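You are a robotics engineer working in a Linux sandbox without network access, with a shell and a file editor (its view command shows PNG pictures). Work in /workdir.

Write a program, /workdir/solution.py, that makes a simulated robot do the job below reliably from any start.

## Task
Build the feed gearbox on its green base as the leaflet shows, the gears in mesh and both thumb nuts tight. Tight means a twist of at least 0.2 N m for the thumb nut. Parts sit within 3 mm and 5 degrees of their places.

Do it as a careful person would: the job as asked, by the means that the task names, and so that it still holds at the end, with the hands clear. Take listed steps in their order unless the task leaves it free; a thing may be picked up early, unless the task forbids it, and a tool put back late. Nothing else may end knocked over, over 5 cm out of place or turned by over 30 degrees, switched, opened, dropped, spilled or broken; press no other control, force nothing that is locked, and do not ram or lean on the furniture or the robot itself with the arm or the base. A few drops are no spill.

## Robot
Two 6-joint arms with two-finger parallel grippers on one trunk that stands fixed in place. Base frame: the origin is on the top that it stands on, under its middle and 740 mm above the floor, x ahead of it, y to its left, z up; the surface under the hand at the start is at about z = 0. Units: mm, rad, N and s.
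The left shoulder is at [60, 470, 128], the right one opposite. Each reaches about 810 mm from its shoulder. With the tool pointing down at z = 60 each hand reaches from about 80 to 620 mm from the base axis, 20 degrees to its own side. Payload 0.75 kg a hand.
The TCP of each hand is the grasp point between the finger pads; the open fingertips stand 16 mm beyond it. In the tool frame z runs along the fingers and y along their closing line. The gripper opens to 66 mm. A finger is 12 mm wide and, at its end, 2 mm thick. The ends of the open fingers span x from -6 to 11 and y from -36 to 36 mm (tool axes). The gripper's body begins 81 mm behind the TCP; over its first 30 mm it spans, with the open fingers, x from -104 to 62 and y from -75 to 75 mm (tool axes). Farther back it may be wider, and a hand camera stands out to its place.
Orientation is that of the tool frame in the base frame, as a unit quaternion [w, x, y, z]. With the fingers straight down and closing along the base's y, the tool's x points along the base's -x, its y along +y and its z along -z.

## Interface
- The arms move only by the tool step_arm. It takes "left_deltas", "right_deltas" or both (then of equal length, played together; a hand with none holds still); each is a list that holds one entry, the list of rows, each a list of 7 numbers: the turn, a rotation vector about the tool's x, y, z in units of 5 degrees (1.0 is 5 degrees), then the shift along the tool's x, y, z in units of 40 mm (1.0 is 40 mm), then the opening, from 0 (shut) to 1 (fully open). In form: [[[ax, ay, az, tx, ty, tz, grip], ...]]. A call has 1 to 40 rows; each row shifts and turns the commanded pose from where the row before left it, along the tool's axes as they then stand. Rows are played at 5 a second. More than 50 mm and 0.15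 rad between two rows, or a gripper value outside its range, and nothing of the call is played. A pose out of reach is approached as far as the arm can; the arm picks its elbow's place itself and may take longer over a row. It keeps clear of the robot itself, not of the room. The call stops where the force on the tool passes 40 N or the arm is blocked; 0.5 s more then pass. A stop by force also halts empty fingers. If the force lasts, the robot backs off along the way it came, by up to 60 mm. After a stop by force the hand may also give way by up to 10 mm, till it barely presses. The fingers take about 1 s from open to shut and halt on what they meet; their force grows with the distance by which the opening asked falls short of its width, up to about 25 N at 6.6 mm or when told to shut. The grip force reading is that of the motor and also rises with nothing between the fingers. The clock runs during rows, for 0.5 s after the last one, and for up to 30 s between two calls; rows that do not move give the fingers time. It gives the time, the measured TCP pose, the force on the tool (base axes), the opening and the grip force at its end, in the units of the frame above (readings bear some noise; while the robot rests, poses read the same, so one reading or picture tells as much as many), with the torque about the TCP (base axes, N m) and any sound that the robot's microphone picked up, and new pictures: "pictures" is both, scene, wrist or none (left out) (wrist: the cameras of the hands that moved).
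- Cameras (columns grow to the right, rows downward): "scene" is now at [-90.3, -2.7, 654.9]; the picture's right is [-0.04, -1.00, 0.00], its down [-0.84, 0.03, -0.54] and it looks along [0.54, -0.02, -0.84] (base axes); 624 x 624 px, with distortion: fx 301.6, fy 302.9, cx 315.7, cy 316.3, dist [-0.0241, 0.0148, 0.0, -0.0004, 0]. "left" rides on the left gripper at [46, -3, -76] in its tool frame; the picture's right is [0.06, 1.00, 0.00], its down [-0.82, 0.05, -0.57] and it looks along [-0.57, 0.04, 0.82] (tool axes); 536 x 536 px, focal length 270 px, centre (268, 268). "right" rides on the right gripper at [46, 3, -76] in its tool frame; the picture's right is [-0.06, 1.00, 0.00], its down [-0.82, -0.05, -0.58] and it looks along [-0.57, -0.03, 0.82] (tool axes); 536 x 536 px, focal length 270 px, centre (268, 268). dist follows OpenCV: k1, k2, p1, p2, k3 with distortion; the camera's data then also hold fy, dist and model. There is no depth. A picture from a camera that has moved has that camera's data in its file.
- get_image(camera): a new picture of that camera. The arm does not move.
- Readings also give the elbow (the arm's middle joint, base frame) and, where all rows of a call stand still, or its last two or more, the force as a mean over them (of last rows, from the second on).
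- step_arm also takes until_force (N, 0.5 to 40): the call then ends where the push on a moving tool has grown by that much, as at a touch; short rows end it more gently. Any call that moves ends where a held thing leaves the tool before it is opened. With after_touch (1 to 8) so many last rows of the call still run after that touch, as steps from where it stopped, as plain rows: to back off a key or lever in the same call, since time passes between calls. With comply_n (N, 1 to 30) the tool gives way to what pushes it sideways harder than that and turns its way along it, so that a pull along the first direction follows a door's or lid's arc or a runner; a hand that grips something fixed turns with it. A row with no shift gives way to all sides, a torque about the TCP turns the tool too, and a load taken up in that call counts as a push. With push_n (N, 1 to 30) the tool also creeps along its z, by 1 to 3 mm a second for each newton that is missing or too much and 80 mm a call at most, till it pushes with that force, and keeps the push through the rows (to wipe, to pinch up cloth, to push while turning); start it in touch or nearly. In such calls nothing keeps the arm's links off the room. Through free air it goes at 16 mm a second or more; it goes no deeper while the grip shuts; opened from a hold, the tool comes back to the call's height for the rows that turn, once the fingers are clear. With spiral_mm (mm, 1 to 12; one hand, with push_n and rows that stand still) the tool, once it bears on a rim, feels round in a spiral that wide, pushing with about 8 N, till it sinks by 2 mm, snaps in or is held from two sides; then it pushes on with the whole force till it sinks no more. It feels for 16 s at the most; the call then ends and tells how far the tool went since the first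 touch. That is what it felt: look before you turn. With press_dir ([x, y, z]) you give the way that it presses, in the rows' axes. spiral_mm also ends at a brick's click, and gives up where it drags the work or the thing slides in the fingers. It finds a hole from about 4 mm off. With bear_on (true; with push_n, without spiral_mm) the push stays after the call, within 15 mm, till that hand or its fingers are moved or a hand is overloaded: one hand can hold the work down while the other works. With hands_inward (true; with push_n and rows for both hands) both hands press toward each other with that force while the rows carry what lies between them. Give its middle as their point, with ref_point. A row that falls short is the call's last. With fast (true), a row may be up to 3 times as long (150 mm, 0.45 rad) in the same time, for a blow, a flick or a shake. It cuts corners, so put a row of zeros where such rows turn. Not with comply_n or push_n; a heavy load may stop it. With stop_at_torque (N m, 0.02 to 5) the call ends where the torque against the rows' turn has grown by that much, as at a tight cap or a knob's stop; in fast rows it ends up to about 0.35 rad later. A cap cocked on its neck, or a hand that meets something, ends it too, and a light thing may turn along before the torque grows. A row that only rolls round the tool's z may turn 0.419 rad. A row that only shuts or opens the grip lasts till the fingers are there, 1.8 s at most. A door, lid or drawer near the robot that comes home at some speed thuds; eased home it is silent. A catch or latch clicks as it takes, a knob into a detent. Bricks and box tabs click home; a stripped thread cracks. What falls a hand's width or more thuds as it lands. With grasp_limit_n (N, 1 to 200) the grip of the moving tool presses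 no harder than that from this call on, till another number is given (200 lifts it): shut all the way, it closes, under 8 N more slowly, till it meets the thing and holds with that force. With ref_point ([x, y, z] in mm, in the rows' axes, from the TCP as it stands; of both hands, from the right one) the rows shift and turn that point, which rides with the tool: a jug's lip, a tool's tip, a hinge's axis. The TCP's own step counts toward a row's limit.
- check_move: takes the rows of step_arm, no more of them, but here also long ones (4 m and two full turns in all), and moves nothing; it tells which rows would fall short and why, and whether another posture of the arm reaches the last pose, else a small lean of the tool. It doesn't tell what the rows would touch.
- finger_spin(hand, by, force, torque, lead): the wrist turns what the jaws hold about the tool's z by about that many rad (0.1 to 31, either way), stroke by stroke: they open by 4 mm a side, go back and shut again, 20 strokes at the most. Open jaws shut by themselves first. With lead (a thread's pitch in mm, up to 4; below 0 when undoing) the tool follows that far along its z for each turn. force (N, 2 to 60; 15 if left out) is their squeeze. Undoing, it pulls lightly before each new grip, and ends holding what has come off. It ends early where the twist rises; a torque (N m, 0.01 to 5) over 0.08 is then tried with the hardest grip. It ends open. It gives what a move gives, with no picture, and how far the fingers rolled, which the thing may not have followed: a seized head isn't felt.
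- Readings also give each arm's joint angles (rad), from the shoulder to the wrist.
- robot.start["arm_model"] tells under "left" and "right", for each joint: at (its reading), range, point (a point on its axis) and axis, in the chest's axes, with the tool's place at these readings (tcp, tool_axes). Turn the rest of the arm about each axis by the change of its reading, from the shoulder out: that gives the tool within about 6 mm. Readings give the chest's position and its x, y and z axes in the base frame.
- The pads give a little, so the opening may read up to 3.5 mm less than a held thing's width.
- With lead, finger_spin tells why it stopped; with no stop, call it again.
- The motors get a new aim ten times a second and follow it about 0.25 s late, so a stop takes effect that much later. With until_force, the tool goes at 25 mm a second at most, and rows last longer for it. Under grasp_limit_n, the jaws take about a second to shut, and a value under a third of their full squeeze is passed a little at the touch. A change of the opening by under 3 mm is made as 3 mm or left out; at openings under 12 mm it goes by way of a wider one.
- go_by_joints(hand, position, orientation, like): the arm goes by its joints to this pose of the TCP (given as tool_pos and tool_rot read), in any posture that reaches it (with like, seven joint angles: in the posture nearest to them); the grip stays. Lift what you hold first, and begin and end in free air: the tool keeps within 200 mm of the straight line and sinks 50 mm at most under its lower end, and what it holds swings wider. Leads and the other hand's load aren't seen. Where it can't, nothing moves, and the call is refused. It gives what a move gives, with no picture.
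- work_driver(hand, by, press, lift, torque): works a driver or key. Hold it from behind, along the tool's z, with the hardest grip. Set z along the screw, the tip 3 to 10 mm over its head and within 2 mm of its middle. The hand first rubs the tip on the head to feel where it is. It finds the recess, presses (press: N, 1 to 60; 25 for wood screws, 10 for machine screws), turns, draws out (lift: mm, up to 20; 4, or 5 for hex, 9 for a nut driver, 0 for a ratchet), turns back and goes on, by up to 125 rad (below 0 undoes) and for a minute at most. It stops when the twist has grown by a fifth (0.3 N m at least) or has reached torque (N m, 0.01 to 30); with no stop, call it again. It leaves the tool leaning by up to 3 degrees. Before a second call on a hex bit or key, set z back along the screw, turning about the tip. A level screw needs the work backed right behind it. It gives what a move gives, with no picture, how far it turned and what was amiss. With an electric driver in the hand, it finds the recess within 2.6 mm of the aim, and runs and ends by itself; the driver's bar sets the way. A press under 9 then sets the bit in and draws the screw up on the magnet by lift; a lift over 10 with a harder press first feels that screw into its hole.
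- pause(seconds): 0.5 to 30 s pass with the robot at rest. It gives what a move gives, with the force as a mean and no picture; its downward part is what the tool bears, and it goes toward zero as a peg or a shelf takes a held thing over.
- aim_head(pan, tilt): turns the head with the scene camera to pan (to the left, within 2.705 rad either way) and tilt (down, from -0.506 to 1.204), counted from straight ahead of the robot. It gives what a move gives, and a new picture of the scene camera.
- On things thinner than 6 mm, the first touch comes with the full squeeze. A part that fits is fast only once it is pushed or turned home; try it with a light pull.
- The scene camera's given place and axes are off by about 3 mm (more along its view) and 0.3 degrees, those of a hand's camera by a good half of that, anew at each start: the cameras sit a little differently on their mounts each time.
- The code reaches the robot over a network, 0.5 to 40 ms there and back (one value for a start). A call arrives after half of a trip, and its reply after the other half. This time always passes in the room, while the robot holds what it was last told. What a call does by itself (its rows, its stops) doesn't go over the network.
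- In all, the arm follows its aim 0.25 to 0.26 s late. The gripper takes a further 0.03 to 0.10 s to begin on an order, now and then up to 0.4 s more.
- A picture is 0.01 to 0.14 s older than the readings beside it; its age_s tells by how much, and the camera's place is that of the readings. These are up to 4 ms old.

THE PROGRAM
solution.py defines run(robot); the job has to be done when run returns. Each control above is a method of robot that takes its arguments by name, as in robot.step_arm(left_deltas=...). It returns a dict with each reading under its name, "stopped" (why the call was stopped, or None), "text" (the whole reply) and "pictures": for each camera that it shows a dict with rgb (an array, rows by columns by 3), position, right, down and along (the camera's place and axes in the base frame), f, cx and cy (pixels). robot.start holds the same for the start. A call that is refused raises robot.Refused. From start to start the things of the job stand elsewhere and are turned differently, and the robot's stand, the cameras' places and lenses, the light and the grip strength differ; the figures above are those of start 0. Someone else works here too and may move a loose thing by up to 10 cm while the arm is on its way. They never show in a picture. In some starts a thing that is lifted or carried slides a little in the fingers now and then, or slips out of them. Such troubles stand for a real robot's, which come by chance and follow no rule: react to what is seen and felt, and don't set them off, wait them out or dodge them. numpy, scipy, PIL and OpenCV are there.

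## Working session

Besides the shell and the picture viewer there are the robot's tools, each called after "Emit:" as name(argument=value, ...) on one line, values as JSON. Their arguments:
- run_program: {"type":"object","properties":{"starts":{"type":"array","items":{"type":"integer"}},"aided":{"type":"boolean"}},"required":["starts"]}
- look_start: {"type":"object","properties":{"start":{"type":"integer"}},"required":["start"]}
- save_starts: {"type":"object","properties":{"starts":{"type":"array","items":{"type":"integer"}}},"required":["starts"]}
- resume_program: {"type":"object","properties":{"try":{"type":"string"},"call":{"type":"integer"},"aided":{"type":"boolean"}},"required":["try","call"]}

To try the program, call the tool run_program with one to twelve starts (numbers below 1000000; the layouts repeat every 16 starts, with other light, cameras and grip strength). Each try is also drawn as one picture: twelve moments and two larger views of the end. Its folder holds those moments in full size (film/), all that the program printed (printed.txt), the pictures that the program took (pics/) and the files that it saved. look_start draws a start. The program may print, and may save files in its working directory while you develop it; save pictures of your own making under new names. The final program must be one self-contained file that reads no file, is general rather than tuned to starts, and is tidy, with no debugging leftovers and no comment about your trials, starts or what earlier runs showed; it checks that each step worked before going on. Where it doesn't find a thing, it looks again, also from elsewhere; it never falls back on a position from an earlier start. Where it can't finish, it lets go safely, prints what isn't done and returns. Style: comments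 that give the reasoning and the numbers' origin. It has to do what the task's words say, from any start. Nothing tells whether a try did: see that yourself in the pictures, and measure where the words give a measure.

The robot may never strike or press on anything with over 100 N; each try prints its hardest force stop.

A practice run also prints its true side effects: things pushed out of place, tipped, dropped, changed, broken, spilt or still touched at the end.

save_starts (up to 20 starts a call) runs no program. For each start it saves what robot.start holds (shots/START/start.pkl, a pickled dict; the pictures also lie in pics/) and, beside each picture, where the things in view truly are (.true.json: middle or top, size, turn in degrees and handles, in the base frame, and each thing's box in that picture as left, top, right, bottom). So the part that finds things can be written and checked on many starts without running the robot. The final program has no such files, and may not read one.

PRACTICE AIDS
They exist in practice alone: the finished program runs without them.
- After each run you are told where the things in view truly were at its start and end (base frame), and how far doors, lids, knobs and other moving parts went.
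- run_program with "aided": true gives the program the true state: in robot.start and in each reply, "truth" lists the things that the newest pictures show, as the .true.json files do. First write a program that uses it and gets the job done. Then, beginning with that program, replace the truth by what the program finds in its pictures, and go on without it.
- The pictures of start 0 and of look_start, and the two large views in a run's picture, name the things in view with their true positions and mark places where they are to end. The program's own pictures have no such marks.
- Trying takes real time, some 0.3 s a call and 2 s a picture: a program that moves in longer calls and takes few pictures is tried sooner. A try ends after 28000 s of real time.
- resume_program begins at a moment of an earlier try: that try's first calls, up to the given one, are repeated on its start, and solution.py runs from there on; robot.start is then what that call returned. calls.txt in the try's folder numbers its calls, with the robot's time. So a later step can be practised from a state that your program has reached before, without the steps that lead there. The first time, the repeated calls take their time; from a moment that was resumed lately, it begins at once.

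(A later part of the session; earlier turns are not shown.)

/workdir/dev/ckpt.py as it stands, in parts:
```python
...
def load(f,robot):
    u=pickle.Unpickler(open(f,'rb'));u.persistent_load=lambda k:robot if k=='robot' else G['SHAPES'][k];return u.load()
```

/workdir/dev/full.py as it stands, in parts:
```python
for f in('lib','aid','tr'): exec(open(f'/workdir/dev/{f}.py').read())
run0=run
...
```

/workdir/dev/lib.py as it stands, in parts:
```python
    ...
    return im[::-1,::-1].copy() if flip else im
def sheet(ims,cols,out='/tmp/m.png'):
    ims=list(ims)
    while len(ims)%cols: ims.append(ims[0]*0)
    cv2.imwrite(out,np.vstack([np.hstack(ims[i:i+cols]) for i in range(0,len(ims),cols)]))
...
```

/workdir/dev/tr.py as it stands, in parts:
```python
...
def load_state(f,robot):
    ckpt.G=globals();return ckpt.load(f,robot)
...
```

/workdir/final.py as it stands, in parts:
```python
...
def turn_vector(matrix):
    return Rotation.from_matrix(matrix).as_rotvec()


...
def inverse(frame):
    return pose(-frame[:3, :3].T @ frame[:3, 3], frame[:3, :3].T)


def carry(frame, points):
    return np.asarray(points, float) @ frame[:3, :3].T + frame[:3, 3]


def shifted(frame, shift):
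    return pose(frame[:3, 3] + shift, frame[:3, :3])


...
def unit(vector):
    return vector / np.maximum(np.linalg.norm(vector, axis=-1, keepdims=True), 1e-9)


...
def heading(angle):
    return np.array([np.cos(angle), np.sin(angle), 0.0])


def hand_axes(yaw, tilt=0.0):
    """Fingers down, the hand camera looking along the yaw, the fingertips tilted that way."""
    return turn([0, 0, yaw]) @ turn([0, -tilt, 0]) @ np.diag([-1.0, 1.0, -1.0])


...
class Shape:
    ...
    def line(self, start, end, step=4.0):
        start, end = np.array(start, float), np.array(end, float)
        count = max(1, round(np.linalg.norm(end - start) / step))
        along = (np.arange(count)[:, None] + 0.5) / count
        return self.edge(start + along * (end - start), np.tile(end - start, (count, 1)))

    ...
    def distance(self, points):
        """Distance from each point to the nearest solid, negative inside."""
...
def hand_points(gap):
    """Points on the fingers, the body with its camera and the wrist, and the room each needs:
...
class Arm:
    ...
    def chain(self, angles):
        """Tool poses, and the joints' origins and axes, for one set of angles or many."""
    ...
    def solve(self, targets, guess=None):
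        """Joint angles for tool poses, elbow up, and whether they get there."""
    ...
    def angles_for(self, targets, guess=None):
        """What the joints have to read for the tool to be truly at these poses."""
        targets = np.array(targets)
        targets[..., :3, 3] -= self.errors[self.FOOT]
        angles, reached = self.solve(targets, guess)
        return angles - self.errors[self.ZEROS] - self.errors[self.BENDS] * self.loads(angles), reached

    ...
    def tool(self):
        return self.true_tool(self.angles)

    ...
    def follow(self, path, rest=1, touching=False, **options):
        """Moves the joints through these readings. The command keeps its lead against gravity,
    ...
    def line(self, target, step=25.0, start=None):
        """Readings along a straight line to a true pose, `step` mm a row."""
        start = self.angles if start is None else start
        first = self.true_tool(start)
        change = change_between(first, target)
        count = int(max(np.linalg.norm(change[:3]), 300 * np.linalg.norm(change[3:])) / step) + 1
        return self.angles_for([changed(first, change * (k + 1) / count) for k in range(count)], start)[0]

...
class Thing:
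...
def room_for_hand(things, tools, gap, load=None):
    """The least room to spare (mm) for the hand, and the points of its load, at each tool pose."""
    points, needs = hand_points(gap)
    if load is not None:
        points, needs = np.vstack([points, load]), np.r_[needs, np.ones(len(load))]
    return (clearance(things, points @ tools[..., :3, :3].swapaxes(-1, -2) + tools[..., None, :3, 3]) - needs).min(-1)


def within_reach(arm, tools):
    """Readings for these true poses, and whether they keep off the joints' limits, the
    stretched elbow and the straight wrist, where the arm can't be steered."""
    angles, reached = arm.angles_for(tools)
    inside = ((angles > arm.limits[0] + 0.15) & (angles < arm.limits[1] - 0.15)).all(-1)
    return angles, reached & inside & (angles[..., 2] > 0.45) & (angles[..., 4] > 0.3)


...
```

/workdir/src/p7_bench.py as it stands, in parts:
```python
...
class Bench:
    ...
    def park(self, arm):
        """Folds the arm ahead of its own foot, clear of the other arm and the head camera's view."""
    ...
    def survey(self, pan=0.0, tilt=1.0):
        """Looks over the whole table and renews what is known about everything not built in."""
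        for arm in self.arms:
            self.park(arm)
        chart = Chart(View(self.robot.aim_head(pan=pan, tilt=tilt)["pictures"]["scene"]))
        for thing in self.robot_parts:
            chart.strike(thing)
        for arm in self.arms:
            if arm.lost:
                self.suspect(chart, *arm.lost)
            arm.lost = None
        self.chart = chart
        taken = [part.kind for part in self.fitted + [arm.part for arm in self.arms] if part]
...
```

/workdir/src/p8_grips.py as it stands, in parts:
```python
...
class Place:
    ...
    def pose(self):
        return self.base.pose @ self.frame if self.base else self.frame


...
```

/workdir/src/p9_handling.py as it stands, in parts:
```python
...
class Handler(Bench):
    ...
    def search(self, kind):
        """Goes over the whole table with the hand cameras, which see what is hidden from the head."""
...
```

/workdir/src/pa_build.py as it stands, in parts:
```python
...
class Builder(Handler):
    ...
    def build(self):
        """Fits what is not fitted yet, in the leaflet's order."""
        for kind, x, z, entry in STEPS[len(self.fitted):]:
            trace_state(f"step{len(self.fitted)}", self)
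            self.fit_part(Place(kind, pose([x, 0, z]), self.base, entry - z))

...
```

```bash
cd /workdir; for s in 56 57 58 59 60 61 62 63 64 65; do echo "== $s"; awk '/ stroke /{t=$5; st=($0 ~ /stopped/)?"S":""; last=t st} / twist /{if(!inb){printf " | [%s]", last; last="-"}; inb=1; printf " %s",$4} / nut seen /{if(inb) printf " (=%s)", $(NF-5); inb=0} END{print ""}' runs/029_start$s/trace.txt | cut -c1-420; done; sed -n 288,296p runs/029_start61/trace.txt | cut -c1-150
```

```text
== 56
 | [-0.22S] 0.17 0.20 0.11 0.11 0.03 0.05 0.17 0.17 0.23 0.27 0.23 (=0.25) | [-0.29S] 0.21 0.22 0.20 0.26 0.36 (=0.31)
== 57
 | [-0.12S] 0.18 0.23 0.24 0.16 0.18 0.07 (=0.23) | [-] 0.04 0.02 -0.03 -0.06 (=0.03) | [-0.21S] 0.20 0.25 0.32 0.28 (=0.30) | [-0.25S] 0.14 0.20 0.25 0.30 0.25 (=0.28)
== 58
 | [-0.20S] 0.21 0.22 0.18 0.17 0.04 (=0.21) | [-] 0.09 0.07 0.03 0.00 (=0.08) | [-0.28S] 0.21 0.21 0.21 0.17 0.20 0.16 (=0.21) | [-] -0.15 0.04 0.01 (=0.02) | [-0.23S] 0.24 0.26 0.24 (=0.25) | [-0.34S] 0.21 0.24 0.29 0.23 (=0.27)
== 59
 | [-0.20S] 0.21 0.20 0.26 0.30 0.26 (=0.28) | [-0.20S] 0.32 0.23 (=0.27)
== 60
 | [-0.12S] 0.16 0.22 0.30 0.20 (=0.26) | [-0.23S] 0.24 0.25 0.19 (=0.24)
== 61
 | [-0.28S] 0.16 0.21 0.23 0.33 0.26 (=0.29) | [-0.18S] 0.19 0.25 0.20 0.18 0.13 (=0.23) | [-] -0.07 0.04 0.05 0.14 0.17 0.20 0.16 0.15 (=0.19) | [-] -0.03 0.03 0.00 0.13 (=0.07) | [-0.11S] 0.16 -0.01 0.06 (=0.08) | [-0.24S] 0.15 0.16 0.18 0.17 0.13 (=0.18) | [-] -0.06 -0.05 0.02 (=-0.01) | [-0.19S] 0.18 0.17 0.11 0.17 0.11 (=0.18) | [-] -0.10 -0.01 0.01 0.03 (=0.02) | [-0.20S] 0.17 0.19 0.21 0.17 0.19 (=0.20) | [-] 
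== 62
 | [-0.23S] 0.15 0.22 0.24 0.20 0.25 0.23 0.12 (=0.24) | [-] 0.16 0.13 0.21 0.18 0.22 0.17 (=0.20) | [-] 0.12 0.15 0.23 0.28 0.24 (=0.26)
== 63
 | [-0.32S] 0.27 0.31 0.29 (=0.30) | [-0.17S] 0.27 0.28 0.38 (=0.33)
== 64
 | [-0.28S] 0.17 0.33 0.39 (=0.36) | [-0.29S] 0.24 0.27 0.28 0.26 (=0.28)
== 65
 | [-0.32S] 0.22 0.27 0.28 0.30 (=0.29) | [-0.14S] 0.29 0.25 (=0.27)
288 c406 twist 0.20 [228.47   5.49  84.11] 26.90
289 c407 twist 0.18 [227.88   5.29  84.02] 26.90
290 c408 twist 0.13 [227.27   5.08  84.11] 26.90
291 c410 register 0.76 82 [ 0.05 -0.12 -0.03  0.15  0.    0.03]
292 c410 nut seen 0.66 [-0.68  0.76  1.12] 0.23 T[-1, 2, -1] tilt 0
293 c416 twist -0.07 [231.16   6.12  82.79] 26.60
294 c417 twist 0.04 [231.37   6.13  82.7 ] 26.40
295 c418 twist 0.05 [231.26   6.12  82.49] 26.40
296 c419 twist 0.14 [231.26   6.12  82.4 ] 26.40
```

```bash
cd /workdir; grep -an "TROUBLE" runs/029_start62/trace.txt | cut -c1-140; sed -n '374,404p' runs/029_start62/calls.txt | cut -c1-230; n=$(grep -an "74 N" runs/029_start62/trace.txt | head -1 | cut -d: -f1); sed -n "$((n-6)),$((n+12))p" runs/029_start62/trace.txt | sed 's/  */ /g' | cut -c1-150; grep -n "stopped\|74 N" runs/029_start62/calls.txt | tail -5 | cut -c1-250; ls runs/029_start62/ck | tr '\n' ' '
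```

```text
214:214 c267 TROUBLE the fingers have come off it
276:276 c384 TROUBLE the right hand did not get down to the nut
513:513 c438 TROUBLE the right arm was stopped in row 14 (right hand): the force on the tool passed its limit at 74 N (the readings are from
520:520 c454 TROUBLE the right hand did not get down to the nut
526:526 c468 TROUBLE the right hand did not get down to the nut
667:667 c552 TROUBLE the right hand has no clear way
668:668 c552 TROUBLE the right hand has no clear way
669:669 c552 TROUBLE the right hand has no clear way
670:670 c552 TROUBLE the right hand has no clear way
374 971.5 s aim_head
375 974.9 s step_arm
376 976.6 s step_arm
377 978.2 s step_arm
378 979.9 s step_arm
379 980.8 s step_arm
380 981.6 s step_arm
381 982.3 s step_arm
382 983.1 s step_arm
383 983.9 s step_arm
384 984.6 s step_arm
385 986.6 s step_arm
386 988.6 s step_arm
387 989.6 s aim_head
388 991.5 s step_arm
389 992.6 s aim_head
390 997.5 s step_arm
391 1004.0 s step_arm
392 1007.8 s step_arm
393 1009.7 s step_arm
394 1014.1 s step_arm
395 1015.1 s aim_head
396 1017.7 s step_arm
397 1020.8 s step_arm
398 1021.8 s aim_head
399 1024.0 s step_arm
400 1025.3 s aim_head
401 1027.1 s aim_head
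402 1028.8 s aim_head
403 1032.9 s step_arm
404 1036.6 s step_arm
507 c433 ways [(0, 0.05, 109), (46, 0.13, 139), (90, 0.09, 167), (180, 0.04, 163)]
508 c433 hunt nut [ 30. 100. 8.5] 0.13 139 [22.03 67.12 11.61] 45.75 T[208, -75, 56] tilt 0
509 c435 ways [(0, 0.19, 118), (47, 0.45, 147), (91, 0.28, 160), (180, 0.16, 169)]
510 c435 hunt nut [30. 50. 8.5] 0.45 147 [14.47 22.37 12.06] 46.75 T[216, -30, 56] tilt 0
511 c437 ways [(0, 0.0, 0), (46, 0.0, 0), (90, 0.0, 0), (180, 0.0, 0)]
512 c437 hunt nut [ 480. -150. 8.5] 0.00 0 [ 480. -150. 8.5] 0.00 T[-250, 142, 60] tilt 0
513 c438 TROUBLE the right arm was stopped in row 14 (right hand): the force on the tool passed its limit at 74 N (the readings are from after the sto
514 c445 survey [('nut', [192, -473])]
515 c446 ways [(1, 0.77, 92), (46, 0.49, 119), (46, 0.0, 117), (90, 0.23, 119), (90, 0.0, 115), (179, 0.47, 148), (180, 0.0, 142)]
516 c446 ways [(1, 0.31, 90), (90, 0.31, 38)]
517 c446 examine nut nut 0.77 92 shaft 0.31 90 [ 193.48 -472.47 8.54] 0.51 T[-1, -1, -8] tilt 0
518 c448 ways [(1, 0.76, 98), (46, 0.46, 117), (45, 0.0, 114), (91, 0.23, 145), (90, 0.0, 145), (180, 0.48, 155), (179, 0.0, 150)]
519 c448 examine nut nut 0.76 98 [ 193.41 -472.61 7.74] 0.74 T[0, -1, -7] tilt 0
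520 c454 TROUBLE the right hand did not get down to the nut
521 c459 survey [('nut', [193, -472])]
522 c460 ways [(1, 0.75, 112), (46, 0.63, 112), (46, 0.0, 112), (89, 0.37, 153), (90, 0.0, 142), (179, 0.5, 166), (180, 0.0, 166)]
523 c460 examine nut nut 0.75 112 [ 193.2 -473.04 -0.14] 1.02 T[0, -1, 1] tilt 0
524 c462 ways [(1, 0.78, 110), (46, 0.59, 113), (46, 0.0, 112), (90, 0.34, 166), (90, 0.0, 142), (179, 0.53, 163), (179, 0.0, 163)]
525 c462 examine nut nut 0.78 110 [ 193.27 -473.47 0.09] 0.75 T[0, -1, 0] tilt 0
019_step0.pkl 039_step1.pkl 058_step2.pkl 076_step3.pkl 100_step4.pkl 127_step5.pkl 146_step6.pkl 165_step7.pkl 187_step8.pkl 209_step9.pkl 228_step10.pkl 251_step11.pkl 266_nut.pkl 267_trouble.pkl 278_nut.pkl 372_step12.pkl 384_trouble.pkl 438_trouble.pkl 454_trouble.pkl 468_trouble.pkl 552_trouble.pkl 
```

View /workdir/runs/029_start62/film.png

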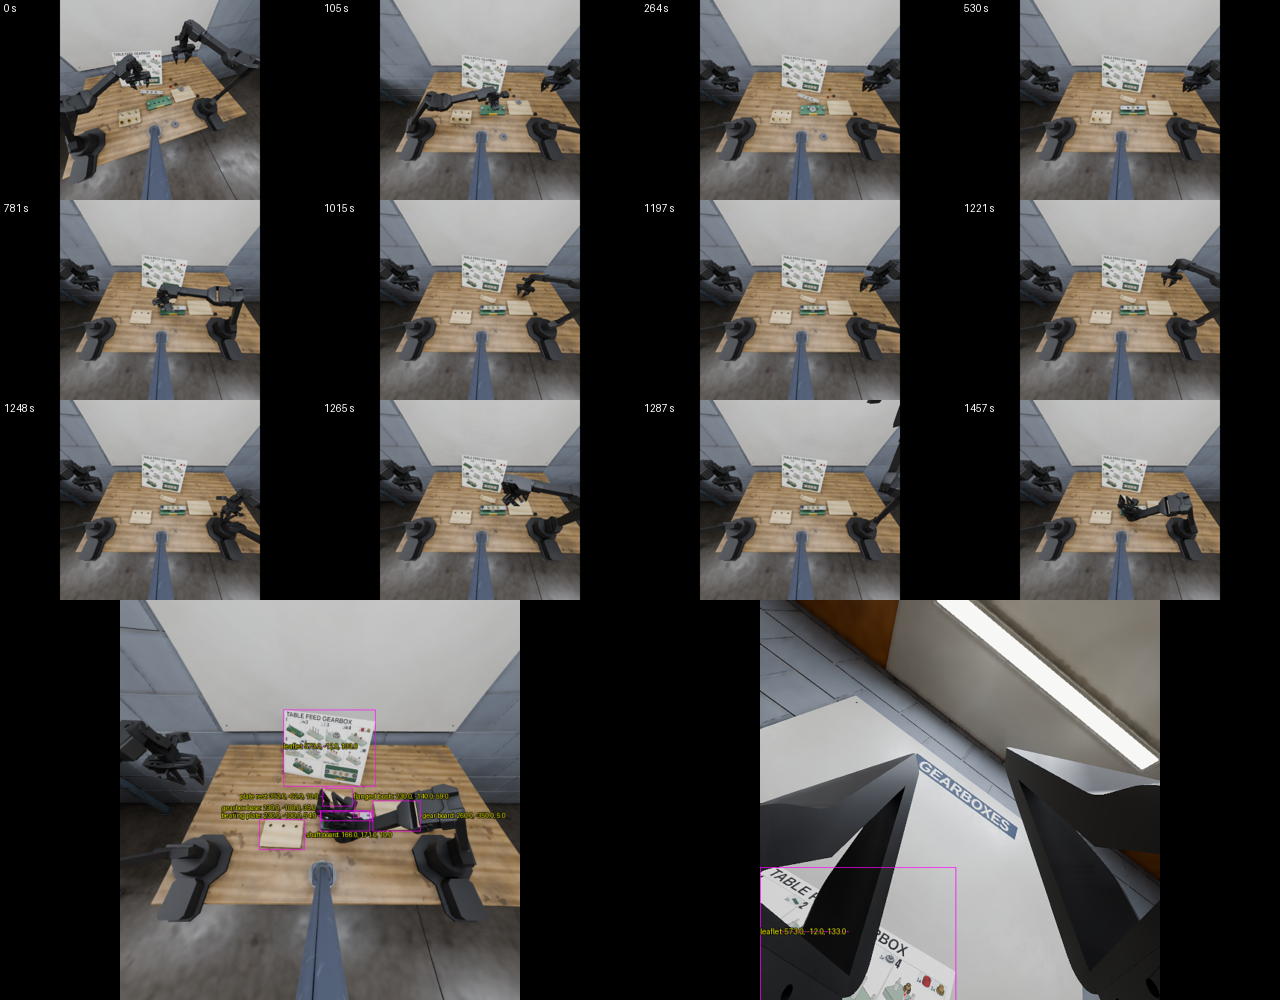

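```bash
cd /workdir; cat > solution.py <<'EOF'
for f in('lib','aid','tr'): exec(open(f'/workdir/dev/{f}.py').read())
def run(robot):
    robot=Spy(robot);b,=load_state('/workdir/runs/029_start62/ck/372_step12.pkl',robot);CALLS[0]=372
    play0=Arm.play
    def play(s,commands,**o):
        try: r=play0(s,commands,**o)
        finally:
            want=s.solve(commands[-1],s.angles)[0]
            open('log.txt','a').write(f"c{CALLS[0]} {s.side} n={len(commands)} {s.reply['text'].splitlines()[0][:400]}\n   q {s.angles} want-q {want-s.angles} tool {s.tool[:3,3]}\n")
        if CALLS[0]>394: raise KeyboardInterrupt
        return r
    Arm.play=play
    print(b.arms[1].limits)
    try: b.build()
    except BaseException as e: print(repr(e))
EOF
```

```text
(no output)
```

Emit:
resume_program(try="029_start62", call=372, aided=true)

```text
start 62: the program ran to its end; ended at 1017 s after 24 calls; force stops 0; side effects: none; picture: runs/030_start62/film.png
truly, at the start (base frame, mm): gear shaft middle [202.0, 223.0, 38.0], turned -94.0 degrees; flanged bush middle [138.0, 226.0, 30.0], turned -94.0 degrees; gear shaft middle [198.0, 167.0, 38.0], turned -94.0 degrees; flanged bush middle [134.0, 171.0, 30.0], turned -94.0 degrees; gear shaft middle [195.0, 111.0, 38.0], turned -94.0 degrees; flanged bush middle [131.0, 115.0, 30.0], turned -94.0 degrees; small pinion middle [473.0, -302.0, 13.0], turned -167.0 degrees; double gear middle [315.0, -353.0, 23.0], turned 49.0 degrees; spacer collar middle [375.0, -266.0, 7.0], turned -129.0 degrees; output gear middle [10.0, -169.0, 6.0], turned -125.0 degrees; bearing plate middle [352.0, -63.0, 25.0], turned -112.0 degrees; thumb nut middle [193.0, -474.0, 9.0], turned 73.0 degrees; thumb nut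 middle [387.0, -326.0, 9.0], turned 178.0 degrees; plate rest middle [352.0, -63.0, 10.0], turned -112.0 degrees; gearbox base middle [230.0, -100.0, 35.0], turned -90.0 degrees; shaft board middle [166.0, 169.0, 10.0], turned -94.0 degrees
truly, at the end (base frame, mm): flanged bush middle [230.0, -140.0, 59.0], turned 46.0 degrees; gear shaft middle [230.0, -60.0, 40.0], turned -110.0 degrees; flanged bush middle [229.0, -60.0, 59.0], turned 151.0 degrees; gear shaft middle [230.0, -100.0, 40.0], turned -112.0 degrees; flanged bush middle [230.0, -100.0, 59.0], turned -119.0 degrees; small pinion middle [229.0, -60.0, 35.0], turned -60.0 degrees; double gear middle [230.0, -100.0, 35.0], turned 90.0 degrees; spacer collar middle [230.0, -140.0, 29.0], turned -75.0 degrees; output gear middle [230.0, -140.0, 42.0], turned -159.0 degrees; bearing plate middle [230.0, -100.0, 54.0], turned -90.0 degrees; thumb nut middle [193.0, -474.0, 9.0], turned 73.0 degrees; thumb nut middle [230.0, -8.0, 68.0], turned -7.0 degrees; gear board middle [260.0, -350.0, 5.0], turned -90.0 degrees; gearbox base middle [230.0, -100.0, 35.0], turned -90.0 degrees; plate rest middle [352.0, -62.0, 10.0], turned -112.0 degrees; shaft board middle [166.0, 171.0, 10.0], turned -93.0 degrees
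[[-3.05 -1.82  0.03 -3.05 -1.83 -3.05]
 [ 3.05  1.22  3.11  3.05  2.2   3.05]]
Trouble with the nut: the right hand did not get down to the nut.
KeyboardInterrupt()
```

```bash
cd /workdir; cat runs/030_start62/log.txt | cut -c1-450
```

```text
c373 right n=39 clock: 970.5
   q [ 0.   -0.45  2.02 -0.01  1.51 -0.05] want-q [-0.02 -0.03  0.02  0.    0.    0.01] tool [ 294.34 -468.14  218.82]
c375 right n=6 clock: 975.0
   q [ 0.16 -0.39  2.53 -0.13  1.29 -0.35] want-q [-0.   -0.03  0.03  0.    0.01 -0.  ] tool [ 199.48 -471.13   73.68]
c376 right n=3 clock: 976.8
   q [ 0.17 -0.36  2.56 -0.13  1.25 -0.34] want-q [ 0.01 -0.01  0.04  0.   -0.02  0.02] tool [ 195.37 -472.85   61.36]
c377 right n=5 clock: 978.4
   q [ 0.17 -0.42  2.51 -0.13  1.36 -0.36] want-q [ 0.01 -0.02  0.02  0.   -0.01  0.01] tool [ 195.28 -471.88   86.41]
c378 right n=5 clock: 980.1
   q [ 0.18 -0.39  2.55 -0.13  1.29 -0.34] want-q [ 0.01  0.06  0.07 -0.01 -0.12  0.03] tool [ 193.92 -471.57   69.54]
c379 right n=6 clock: 981.0
   q [ 0.18 -0.39  2.55 -0.13  1.29 -0.34] want-q [-0.    0.19  0.12 -0.01 -0.29  0.05] tool [ 193.82 -471.58   69.43]
c380 right n=7 clock: 981.8
   q [ 0.18 -0.39  2.55 -0.13  1.29 -0.34] want-q [-0.01  0.34  0.19 -0.02 -0.5   0.08] tool [ 193.62 -471.7    69.34]
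c381 right n=6 clock: 982.5
   q [ 0.18 -0.39  2.55 -0.13  1.29 -0.34] want-q [-0.01  0.46  0.24 -0.02 -0.66  0.1 ] tool [ 193.52 -471.7    69.24]
c382 right n=6 clock: 983.3
   q [ 0.18 -0.39  2.55 -0.13  1.29 -0.34] want-q [-0.01  0.57  0.3  -0.03 -0.82  0.12] tool [ 193.42 -471.7    69.14]
c383 right n=6 clock: 984.0
   q [ 0.18 -0.39  2.55 -0.13  1.29 -0.34] want-q [-0.02  0.68  0.35 -0.03 -0.98  0.14] tool [ 193.22 -471.61   69.14]
c384 right n=6 clock: 984.8
   q [ 0.18 -0.39  2.55 -0.13  1.29 -0.34] want-q [-0.02  0.8   0.4  -0.04 -1.14  0.15] tool [ 193.12 -471.61   69.04]
c385 right n=7 clock: 986.8
   q [ 0.19 -0.28  2.42 -0.16  1.3  -0.33] want-q [-0.03  0.58  0.41 -0.01 -0.95  0.12] tool [ 230.64 -466.87   77.95]
c386 right n=7 clock: 988.8
   q [ 0.08 -0.03  1.88 -0.1   1.26  0.12] want-q [-0.12  0.17  0.56  0.08 -0.68 -0.05] tool [ 405.17 -458.89  145.58]
c388 right n=5 clock: 991.7
   q [ 0.05 -0.29  1.95 -0.03  1.46  0.05] want-q [-0.17  0.02  0.66  0.1  -0.61 -0.16] tool [ 334.46 -459.21  202.63]
c390 right n=13 clock: 997.6
   q [-0.08 -0.75  2.57  0.31  1.64  0.77] want-q [-0.46  0.51  0.58 -0.01 -0.87 -0.62] tool [ 136.42 -413.09  131.2 ]
c391 right n=27 clock: 1003.9
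   q [ 0.05 -0.47  2.5  -0.16  1.71 -1.15] want-q [-0.16  0.7   0.58 -0.08 -1.21  0.14] tool [ 135.59 -497.38  124.31]
c392 right n=18 clock: 1007.6
   q [ 0.05 -0.49  2.52 -0.16  1.69 -1.1 ] want-q [ 0.14  0.99  0.59 -0.15 -1.66  0.88] tool [ 134.77 -496.52  121.97]
c393 right n=5 clock: 1009.6
   q [ 0.12 -0.42  2.49 -0.15  1.63 -1.06] want-q [ 0.07  0.86  0.55 -0.17 -1.49  0.82] tool [ 151.71 -488.65  112.97]
c394 right n=19 clock: 1014.0
   q [0.24 0.07 2.1  0.18 1.03 0.29] want-q [-0.18  0.35  0.49 -0.34 -1.    0.49] tool [ 362.47 -365.34   54.74]
c396 right n=3 clock: 1016.7
   q [0.2  0.06 2.08 0.19 1.01 0.23] want-q [-0.2   0.28  0.53 -0.47 -1.    0.58] tool [ 376.71 -373.48   62.02]
```

```bash
cd /workdir; cat > solution.py <<'EOF'
for f in('lib','aid','tr'): exec(open(f'/workdir/dev/{f}.py').read())
def run(robot):
    robot=Spy(robot);b,=load_state('/workdir/runs/029_start62/ck/372_step12.pkl',robot);CALLS[0]=372
    play0=Arm.play
    def play(s,commands,**o):
        if CALLS[0] in(377,):
            rows=[];c=s.command
            for command in commands:
                step=inverse(c)@command;c=command
                rows.append([*(turn_vector(step[:3,:3])/(5*DEG)).tolist(),*(step[:3,3]/40).tolist(),.6])
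            t=time.time();r=robot._r.check_move(right_deltas=[rows]);print('CHECK',time.time()-t,{k:v for k,v in r.items() if k!='pictures'})
        r=play0(s,commands,**o)
        if CALLS[0] in(378,379): print(CALLS[0],r['text'][:90],'...',r['text'][-420:],[k for k in r if 'right' not in k and 'left' not in k])
        if CALLS[0]>378: raise KeyboardInterrupt
        return r
    Arm.play=play
    try: b.build()
    except BaseException as e: print(repr(e))
EOF
```

```text
(no output)
```

Emit:
resume_program(try="029_start62", call=372, aided=false)

```text
start 62: the program ran to its end; ended at 982 s after 8 calls; force stops 0; side effects: none; picture: runs/031_start62/film.png
truly, at the start (base frame, mm): gear shaft middle [202.0, 223.0, 38.0], turned -94.0 degrees; flanged bush middle [138.0, 226.0, 30.0], turned -94.0 degrees; gear shaft middle [198.0, 167.0, 38.0], turned -94.0 degrees; flanged bush middle [134.0, 171.0, 30.0], turned -94.0 degrees; gear shaft middle [195.0, 111.0, 38.0], turned -94.0 degrees; flanged bush middle [131.0, 115.0, 30.0], turned -94.0 degrees; small pinion middle [473.0, -302.0, 13.0], turned -167.0 degrees; double gear middle [315.0, -353.0, 23.0], turned 49.0 degrees; spacer collar middle [375.0, -266.0, 7.0], turned -129.0 degrees; output gear middle [10.0, -169.0, 6.0], turned -125.0 degrees; bearing plate middle [352.0, -63.0, 25.0], turned -112.0 degrees; thumb nut middle [193.0, -474.0, 9.0], turned 73.0 degrees; thumb nut middle [387.0, -326.0, 9.0], turned 178.0 degrees; plate rest middle [352.0, -63.0, 10.0], turned -112.0 degrees; gearbox base middle [230.0, -100.0, 35.0], turned -90.0 degrees; shaft board middle [166.0, 169.0, 10.0], turned -94.0 degrees
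truly, at the end (base frame, mm): flanged bush middle [230.0, -140.0, 59.0], turned 46.0 degrees; flanged bush middle [229.0, -60.0, 59.0], turned 151.0 degrees; flanged bush middle [230.0, -100.0, 59.0], turned -119.0 degrees; small pinion middle [229.0, -60.0, 35.0], turned -60.0 degrees; double gear middle [230.0, -100.0, 35.0], turned 90.0 degrees; output gear middle [230.0, -140.0, 42.0], turned -159.0 degrees; bearing plate middle [230.0, -100.0, 54.0], turned -90.0 degrees; thumb nut middle [193.0, -474.0, 9.0], turned 73.0 degrees; thumb nut middle [230.0, -8.0, 68.0], turned -7.0 degrees; gear board middle [260.0, -350.0, 5.0], turned -90.0 degrees; gearbox base middle [230.0, -100.0, 35.0], turned -90.0 degrees; shaft board middle [166.0, 171.0, 10.0], turned -93.0 degrees; plate rest middle [352.0, -62.0, 10.0], turned -112.0 degrees
CHECK 0.2891077995300293 {'stopped': None, 'text': "right hand would fall short: row 3, 4 (row 3: the arm would meet the robot's body; short by 9.0 mm and 0.0 rad; no clear posture reaches the last pose from here; it does with the tool turned by [-0.14, 0.227, 0.0] rad about the base axes)", 'right hand would fall short': "row 3, 4 (row 3: the arm would meet the robot's body; short by 9.0 mm and 0.0 rad; no clear posture reaches the last pose from here; it does with the tool turned by [-0.14, 0.227, 0.0] rad about the base axes)"}
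378 clock: 980.7
left_tool_pos: [285.6, 475.7, 223.0]
left_tool_rot: [-0.003, -0.011, 1.0, 0.0 ... t angles: [0.176, -0.393, 0.0, 2.55, -0.134, 1.285, -0.339]
right_elbow: [0.9, -480.0, 427.9]
right hand out of reach, approached as far as the arm can: row 3 (row 3: the arm would meet the robot's body; short by 10.0 mm and 0.0 rad)
right joints allow a turn about the tool's z of: [1.047, 0.0]
chest position: [0.1, 0.1, 127.9]
chest axes: [[1.0, 0.0, 0.0], [0.0, 1.0, 0.0], [0.0, 0.0, 1.0]]
head pan, tilt: [0.0, 1.0] ['stopped', 'text', 'clock', 'chest position', 'chest axes', 'head pan, tilt', 'pictures']
379 clock: 981.6
left_tool_pos: [285.6, 475.7, 223.0]
left_tool_rot: [-0.003, -0.011, 1.0, 0.0 ... nt angles: [0.176, -0.393, 0.0, 2.55, -0.134, 1.285, -0.339]
right_elbow: [0.9, -480.0, 427.9]
right hand out of reach, approached as far as the arm can: row 1 (row 1: the arm would meet the robot's body; short by 7.0 mm and 0.0 rad)
right joints allow a turn about the tool's z of: [1.047, 0.0]
chest position: [0.1, 0.1, 127.9]
chest axes: [[1.0, 0.0, 0.0], [0.0, 1.0, 0.0], [0.0, 0.0, 1.0]]
head pan, tilt: [0.0, 1.0] ['stopped', 'text', 'clock', 'chest position', 'chest axes', 'head pan, tilt', 'pictures']
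KeyboardInterrupt()
```

```bash
cd /workdir; cat > solution.py <<'EOF'
for f in('lib','aid','tr'): exec(open(f'/workdir/dev/{f}.py').read())
import re
def run(robot):
    b=Builder(robot)
    for a in b.arms: b.park(a)
    arm=b.arms[1];rng=np.random.default_rng(0);out=[]
    arm.follow(arm.line(pose([300,-300,260],hand_axes(0.5))))
    while len(out)<900:
        if len(out)%3<2: p=arm.shoulder*[1,1,0]+rng.uniform(115,260)*heading(rng.uniform(-.4,2.0))
        else: p=rng.uniform(80,220)*heading(rng.uniform(-1.9,1.2))
        T=pose(p+10*UP,hand_axes(rng.uniform(-np.pi,np.pi),rng.choice(TILTS)))
        out_dir=unit((p-(arm.shoulder if len(out)%3<2 else 0))*[1,1,0])
        col=np.array([shifted(T,d*out_dir) for d in np.arange(150,-1,-10)])
        ang,ok=within_reach(arm,col)
        if not ok.all(): continue
        first=arm.angles_for(shifted(col[0],100*UP))[0]
        path=[arm.chain(arm.angles+(first-arm.angles)*k/8)[0] for k in range(1,9)]+list(col)
        rows=[];c=arm.command
        for command in path:
            step=inverse(c)@command;c=command
            rows.append([*(turn_vector(step[:3,:3])/(5*DEG)).tolist(),*(step[:3,3]/40).tolist(),.6])
        try: t=robot.check_move(right_deltas=[rows])['text']
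        except robot.Refused as e: t='REF '+str(e)
        out.append((len(out)%3<2,col,ang,t))
    pickle.dump(out,open('probe.pkl','wb'));pickle.dump(robot.start,open('start.pkl','wb'))
EOF
```

```text
(no output)
```

Emit:
run_program(starts=[0], aided=true)

```text
start 0: the program ran to its end; ended at 44 s after 905 calls; force stops 0; side effects: none; picture: runs/032_start0/film.png
truly, at the start (base frame, mm): gear shaft middle [275.0, 387.0, 38.0], turned -94.0 degrees; flanged bush middle [212.0, 391.0, 30.0], turned -94.0 degrees; gear shaft middle [271.0, 331.0, 38.0], turned -94.0 degrees; flanged bush middle [207.0, 336.0, 30.0], turned -94.0 degrees; gear shaft middle [267.0, 275.0, 38.0], turned -94.0 degrees; flanged bush middle [203.0, 280.0, 30.0], turned -94.0 degrees; small pinion middle [436.0, -158.0, 13.0], turned 101.0 degrees; double gear middle [312.0, -93.0, 13.0], turned 164.0 degrees; spacer collar middle [338.0, 18.0, 7.0], turned -95.0 degrees; output gear middle [76.0, -319.0, 6.0], turned 130.0 degrees; bearing plate middle [244.0, 114.0, 25.0], turned -93.0 degrees; thumb nut middle [381.0, -123.0, 9.0], turned 14.0 degrees; thumb nut middle [315.0, -220.0, 9.0], turned 147.0 degrees; leaflet middle [473.0, 192.0, 133.0], turned -89.0 degrees; plate rest middle [244.0, 114.0, 10.0], turned -93.0 degrees; gear board middle [160.0, -150.0, 5.0], turned -90.0 degrees
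truly, at the end (base frame, mm): gear shaft middle [275.0, 387.0, 38.0], turned -94.0 degrees; flanged bush middle [212.0, 391.0, 30.0], turned -94.0 degrees; gear shaft middle [271.0, 331.0, 38.0], turned -94.0 degrees; flanged bush middle [207.0, 336.0, 30.0], turned -94.0 degrees; gear shaft middle [267.0, 275.0, 38.0], turned -94.0 degrees; flanged bush middle [203.0, 280.0, 30.0], turned -94.0 degrees; small pinion middle [436.0, -158.0, 13.0], turned 101.0 degrees; double gear middle [312.0, -93.0, 13.0], turned 164.0 degrees; spacer collar middle [338.0, 18.0, 7.0], turned -95.0 degrees; output gear middle [76.0, -319.0, 6.0], turned 130.0 degrees; bearing plate middle [244.0, 114.0, 25.0], turned -93.0 degrees; thumb nut middle [381.0, -123.0, 9.0], turned 14.0 degrees; thumb nut middle [315.0, -220.0, 9.0], turned 147.0 degrees; shaft board middle [239.0, 333.0, 10.0], turned -94.0 degrees; gear board middle [160.0, -150.0, 5.0], turned -90.0 degrees; leaflet middle [473.0, 192.0, 133.0], turned -89.0 degrees
```

```bash
cd /workdir; cat > /tmp/t5.py <<'EOF'
for f in('lib',): exec(open(f'/workdir/dev/{f}.py').read())
import re,collections
out=pickle.load(open('/workdir/runs/032_start0/probe.pkl','rb'))
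print(collections.Counter(re.sub(r'[-\d.]+(, )?','',t)[:110] for *_,t in out).most_common(8))
parts=[Thing('pole',pose()),Thing('foot',pose([60,-470,0]))]
res={True:[],False:[]};free={True:[],False:[]}
for foot,col,ang,t in out:
    m=re.search(r'fall short: row (\d+)',t)
    room=room_for_hand(parts,col+np.array([[0,0,0,0],[0,0,0,0],[0,0,0,0],[0,0,0,0]]),40)
    pts,needs=hand_points(40)
    W=pts@col[:,:3,:3].swapaxes(1,2)+col[:,None,:3,3]
    th=parts[1] if foot else parts[0]
    d=(th.shape.distance(carry(inverse(th.pose),W.reshape(-1,3))).reshape(16,-1)-needs).min(1)
    if m:
        k=int(m[1])-9
        if k>=1: res[foot].append(d[k])
    else: free[foot].append(d.min())
for k in res: print('foot' if k else 'pole',len(res[k]),'blocked at room',np.percentile(res[k],[0,10,50,90,97,100]),'free min room',len(free[k]),np.percentile(free[k],[0,3,10,50]))
EOF
python3 /tmp/t5.py
```

```text
[('every row is in reach', 499), ("right hand would fall short: row  (row : the arm would meet the robot's body; short by  mm and  rad; no clear ", 327), ("right hand would fall short: row  (row : the arm would meet the robot's body; short by  mm and  rad; another p", 72), ('right hand would fall short: row  (row : joint  at its end ( is at the shoulder); short by  mm and  rad; anoth', 2)]
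foot 248 blocked at room [-55.38 -24.63   1.11  25.89  30.06  35.84] free min room 323 [-28.54  -9.4    3.25  38.09]
pole 78 blocked at room [-44.82 -37.94 -25.98 -15.64 -13.14  -3.32] free min room 176 [-45.07 -33.77 -25.19  12.97]
```

```bash
cd /workdir; cat > /tmp/t6.py <<'EOF'
for f in('lib',): exec(open(f'/workdir/dev/{f}.py').read())
import re
out=pickle.load(open('/workdir/runs/032_start0/probe.pkl','rb'))
class R: start=pickle.load(open('/workdir/runs/032_start0/start.pkl','rb'))
arm=Arm(R,'right')
T=[];Y=[];Q=[]
for foot,col,ang,t in out:
    if not foot: continue
    m=re.search(r'fall short: row (\d+)',t);k=int(m[1])-9 if m else 16
    if k<1: continue
    for j in range(max(k-5,0),min(k+1,16)): T.append(col[j]);Y.append(j>=k);Q.append(ang[j])
T,Y,Q=map(np.array,(T,Y,Q));print(len(Y),Y.sum())
pts,needs=hand_points(40);W=pts@T[:,:3,:3].swapaxes(1,2)+T[:,None,:3,3]-[60,-470,0]
r=np.hypot(W[...,0],W[...,1]);z=W[...,2]
import matplotlib;matplotlib.use('Agg');import matplotlib.pyplot as plt
fig,ax=plt.subplots(2,3,figsize=(15,9));ax=ax.ravel()
groups={'finger':pts[:,2]>-67,'body':(pts[:,2]<-67)&(pts[:,2]>-120),'wrist':pts[:,2]<-120}
for a,(n,g) in zip(ax,groups.items()):
    i=r[:,g].argmin(1);rr=r[:,g][np.arange(len(Y)),i];zz=z[:,g][np.arange(len(Y)),i]
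    a.plot(rr[~Y],zz[~Y],'g.',ms=3);a.plot(rr[Y],zz[Y],'r.',ms=4);a.set_title(n)
g=groups['body'];rb=r[:,g].min(1);rw=r[:,groups['wrist']].min(1);rt=np.hypot(T[:,0,3]-60,T[:,1,3]+470)
ax[3].plot(rb[~Y],rt[~Y],'g.',ms=3);ax[3].plot(rb[Y],rt[Y],'r.',ms=4);ax[3].set_title('body r vs tcp r')
inward=-unit((T[:,:3,3]-[60,-470,0])*[1,1,0]);side=np.arctan2((inward*T[:,:3,1]).sum(1),(inward*T[:,:3,0]).sum(1))/DEG
ax[4].plot(side[~Y],rb[~Y],'g.',ms=3);ax[4].plot(side[Y],rb[Y],'r.',ms=4);ax[4].set_title('side of hand facing foot vs body r')
ax[5].plot(Q[~Y,2],rw[~Y],'g.',ms=3);ax[5].plot(Q[Y,2],rw[Y],'r.',ms=4);ax[5].set_title('elbow vs wrist r')
plt.tight_layout();plt.savefig('/tmp/m.png',dpi=80)
pickle.dump((T,Y,Q),open('/tmp/foot.pkl','wb'))
EOF
python3 /tmp/t6.py
```

```text
3103 248Traceback (most recent call last):
  File "/tmp/t6.py", line 15, in <module>
    import matplotlib;matplotlib.use('Agg');import matplotlib.pyplot as plt
    ^^^^^^^^^^^^^^^^^
ModuleNotFoundError: No module named 'matplotlib'
```

View /tmp/m.png

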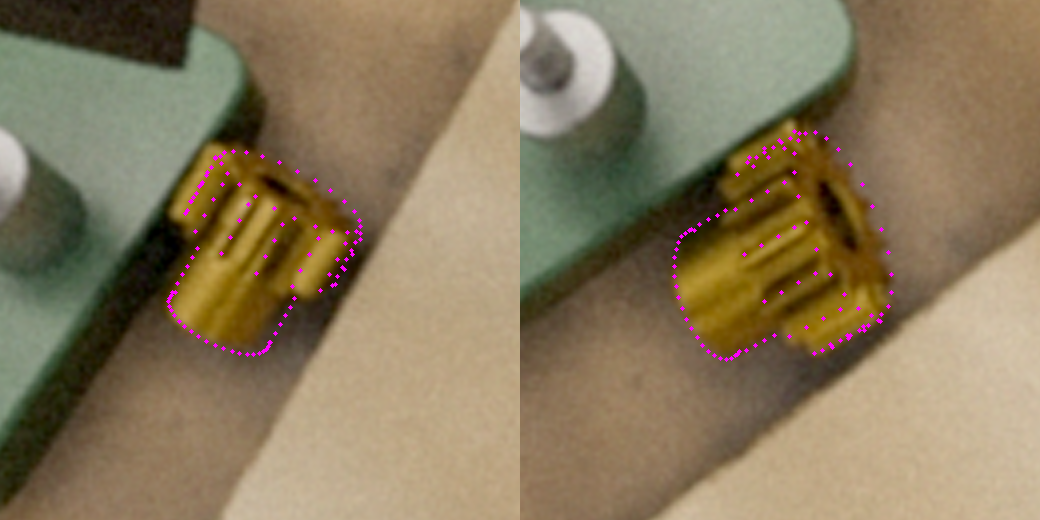

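```bash
cd /workdir; python3 - <<'EOF'
s=open('/tmp/t6.py').read()
a=s.index('import matplotlib');b=s.index("groups=")
s=s[:a]+'''
ims=[]
def plot(x,y,t):
    im=np.full((420,500,3),255,np.uint8);X=(x-x.min())/np.ptp(x)*470+15;Yy=400-(y-y.min())/np.ptp(y)*370
    for f,c in((~Y,(0,170,0)),(Y,(0,0,255))):
        for u,v in zip(X[f],Yy[f]): cv2.circle(im,(int(u),int(v)),2,c,-1)
    cv2.putText(im,f'{t} x {x.min():.1f}..{x.max():.1f} y {y.min():.0f}..{y.max():.0f}',(4,14),0,.45,(0,0,0),1);ims.append(im)
'''+s[b:]
a=s.index('for a,(n,g)')
s=s[:a]+'''for n,g in groups.items():
    i=r[:,g].argmin(1);plot(r[:,g][np.arange(len(Y)),i],z[:,g][np.arange(len(Y)),i],n)
rb=r[:,groups['body']].min(1);rw=r[:,groups['wrist']].min(1);rt=np.hypot(T[:,0,3]-60,T[:,1,3]+470)
inward=-unit((T[:,:3,3]-[60,-470,0])*[1,1,0]);side=np.arctan2((inward*T[:,:3,1]).sum(1),(inward*T[:,:3,0]).sum(1))/DEG
plot(rb,rt,'body r/tcp r');plot(side,rb,'side/body r');plot(Q[:,2],rw,'elbow/wrist r');sheet(ims,3)
pickle.dump((T,Y,Q),open('/tmp/foot.pkl','wb'))
'''
open('/tmp/t6.py','w').write(s)
EOF
python3 /tmp/t6.py
```

```text
3103 248
```

View /tmp/m.png

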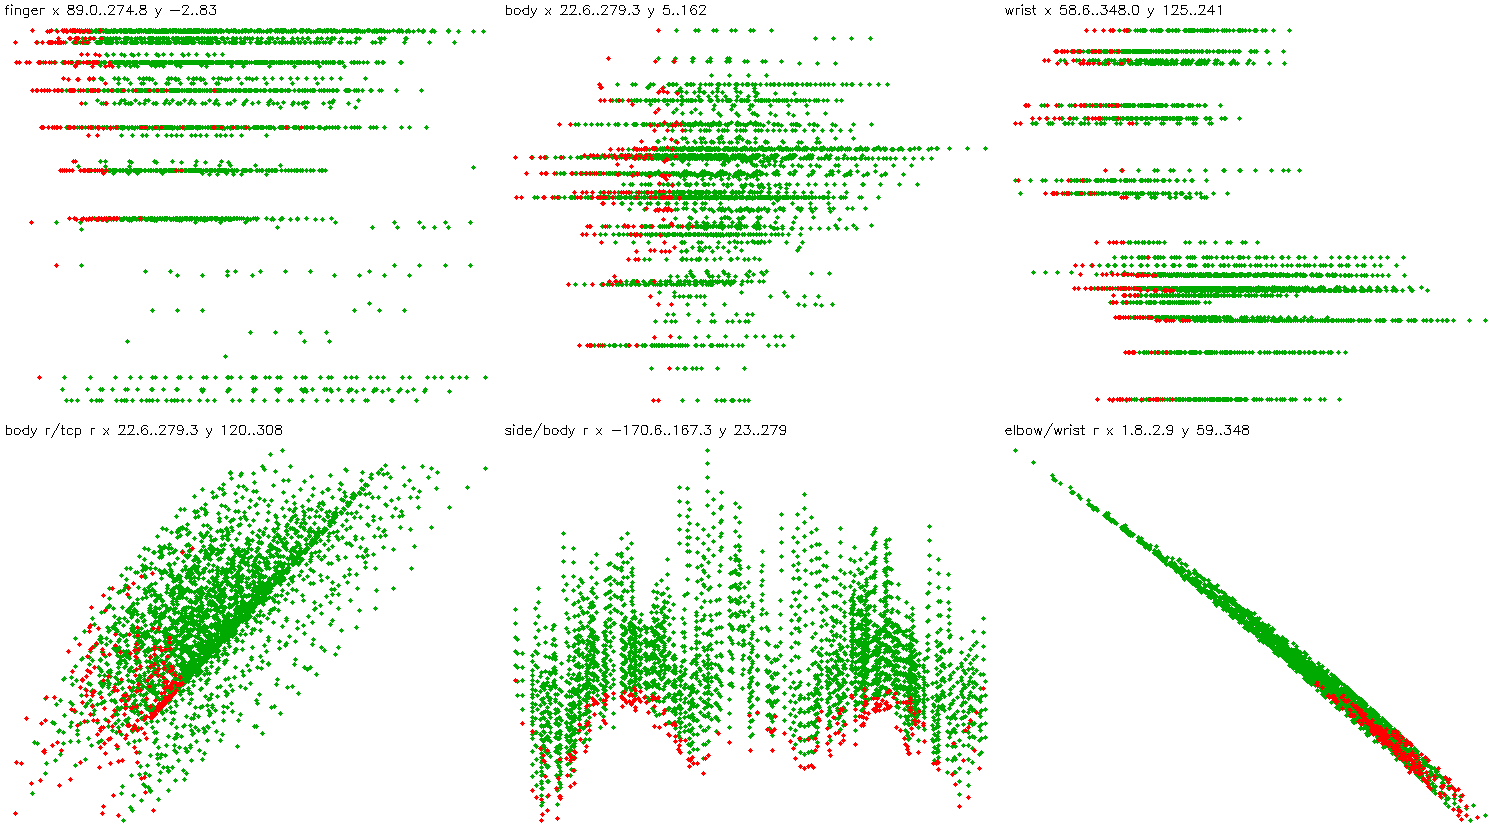

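```bash
cd /workdir; cat > /tmp/t7.py <<'EOF'
for f in('lib',): exec(open(f'/workdir/dev/{f}.py').read())
from scipy.optimize import minimize
T,Y,Q=pickle.load(open('/tmp/foot.pkl','rb'))
def dist(p):
    P=np.array([[p[0],p[1],p[2]],[p[0],-p[1],p[2]],[p[3],0,p[4]],[p[5],0,p[6]]])
    W=P@T[:,:3,:3].swapaxes(1,2)+T[:,None,:3,3]-[60,-470,0]
    return np.hypot(W[...,0],W[...,1]).min(1)
def loss(p):
    d=(dist(p)-p[7])/2
    return np.where(Y,3*np.logaddexp(0,d),np.logaddexp(0,-d)).sum()
best=None
for R0 in(80,100,120):
    r=minimize(loss,[0,80,-100,50,-80,-80,-90,R0],method='Powell')
    if best is None or r.fun<best.fun: best=r
p=best.x;d=dist(p);print(p,best.fun,np.percentile(d[Y],[0,10,50,90,99,100]),np.percentile(d[~Y],[0,1,5]))
p=np.round(p);d=dist(p);print(p,np.percentile(d[Y],[0,10,50,90,99,100]))
EOF
python3 /tmp/t7.py
```

```text
[  -0.7    48.3   -74.62   16.52 -126.48  -36.85 -227.25  143.66] 576.8157118094182 [115.16 127.01 136.32 145.24 149.47 150.23] [124.58 136.37 144.75]
[  -1.   48.  -75.   17. -126.  -37. -227.  144.] [115.1  127.21 136.54 145.45 149.61 150.35]
```

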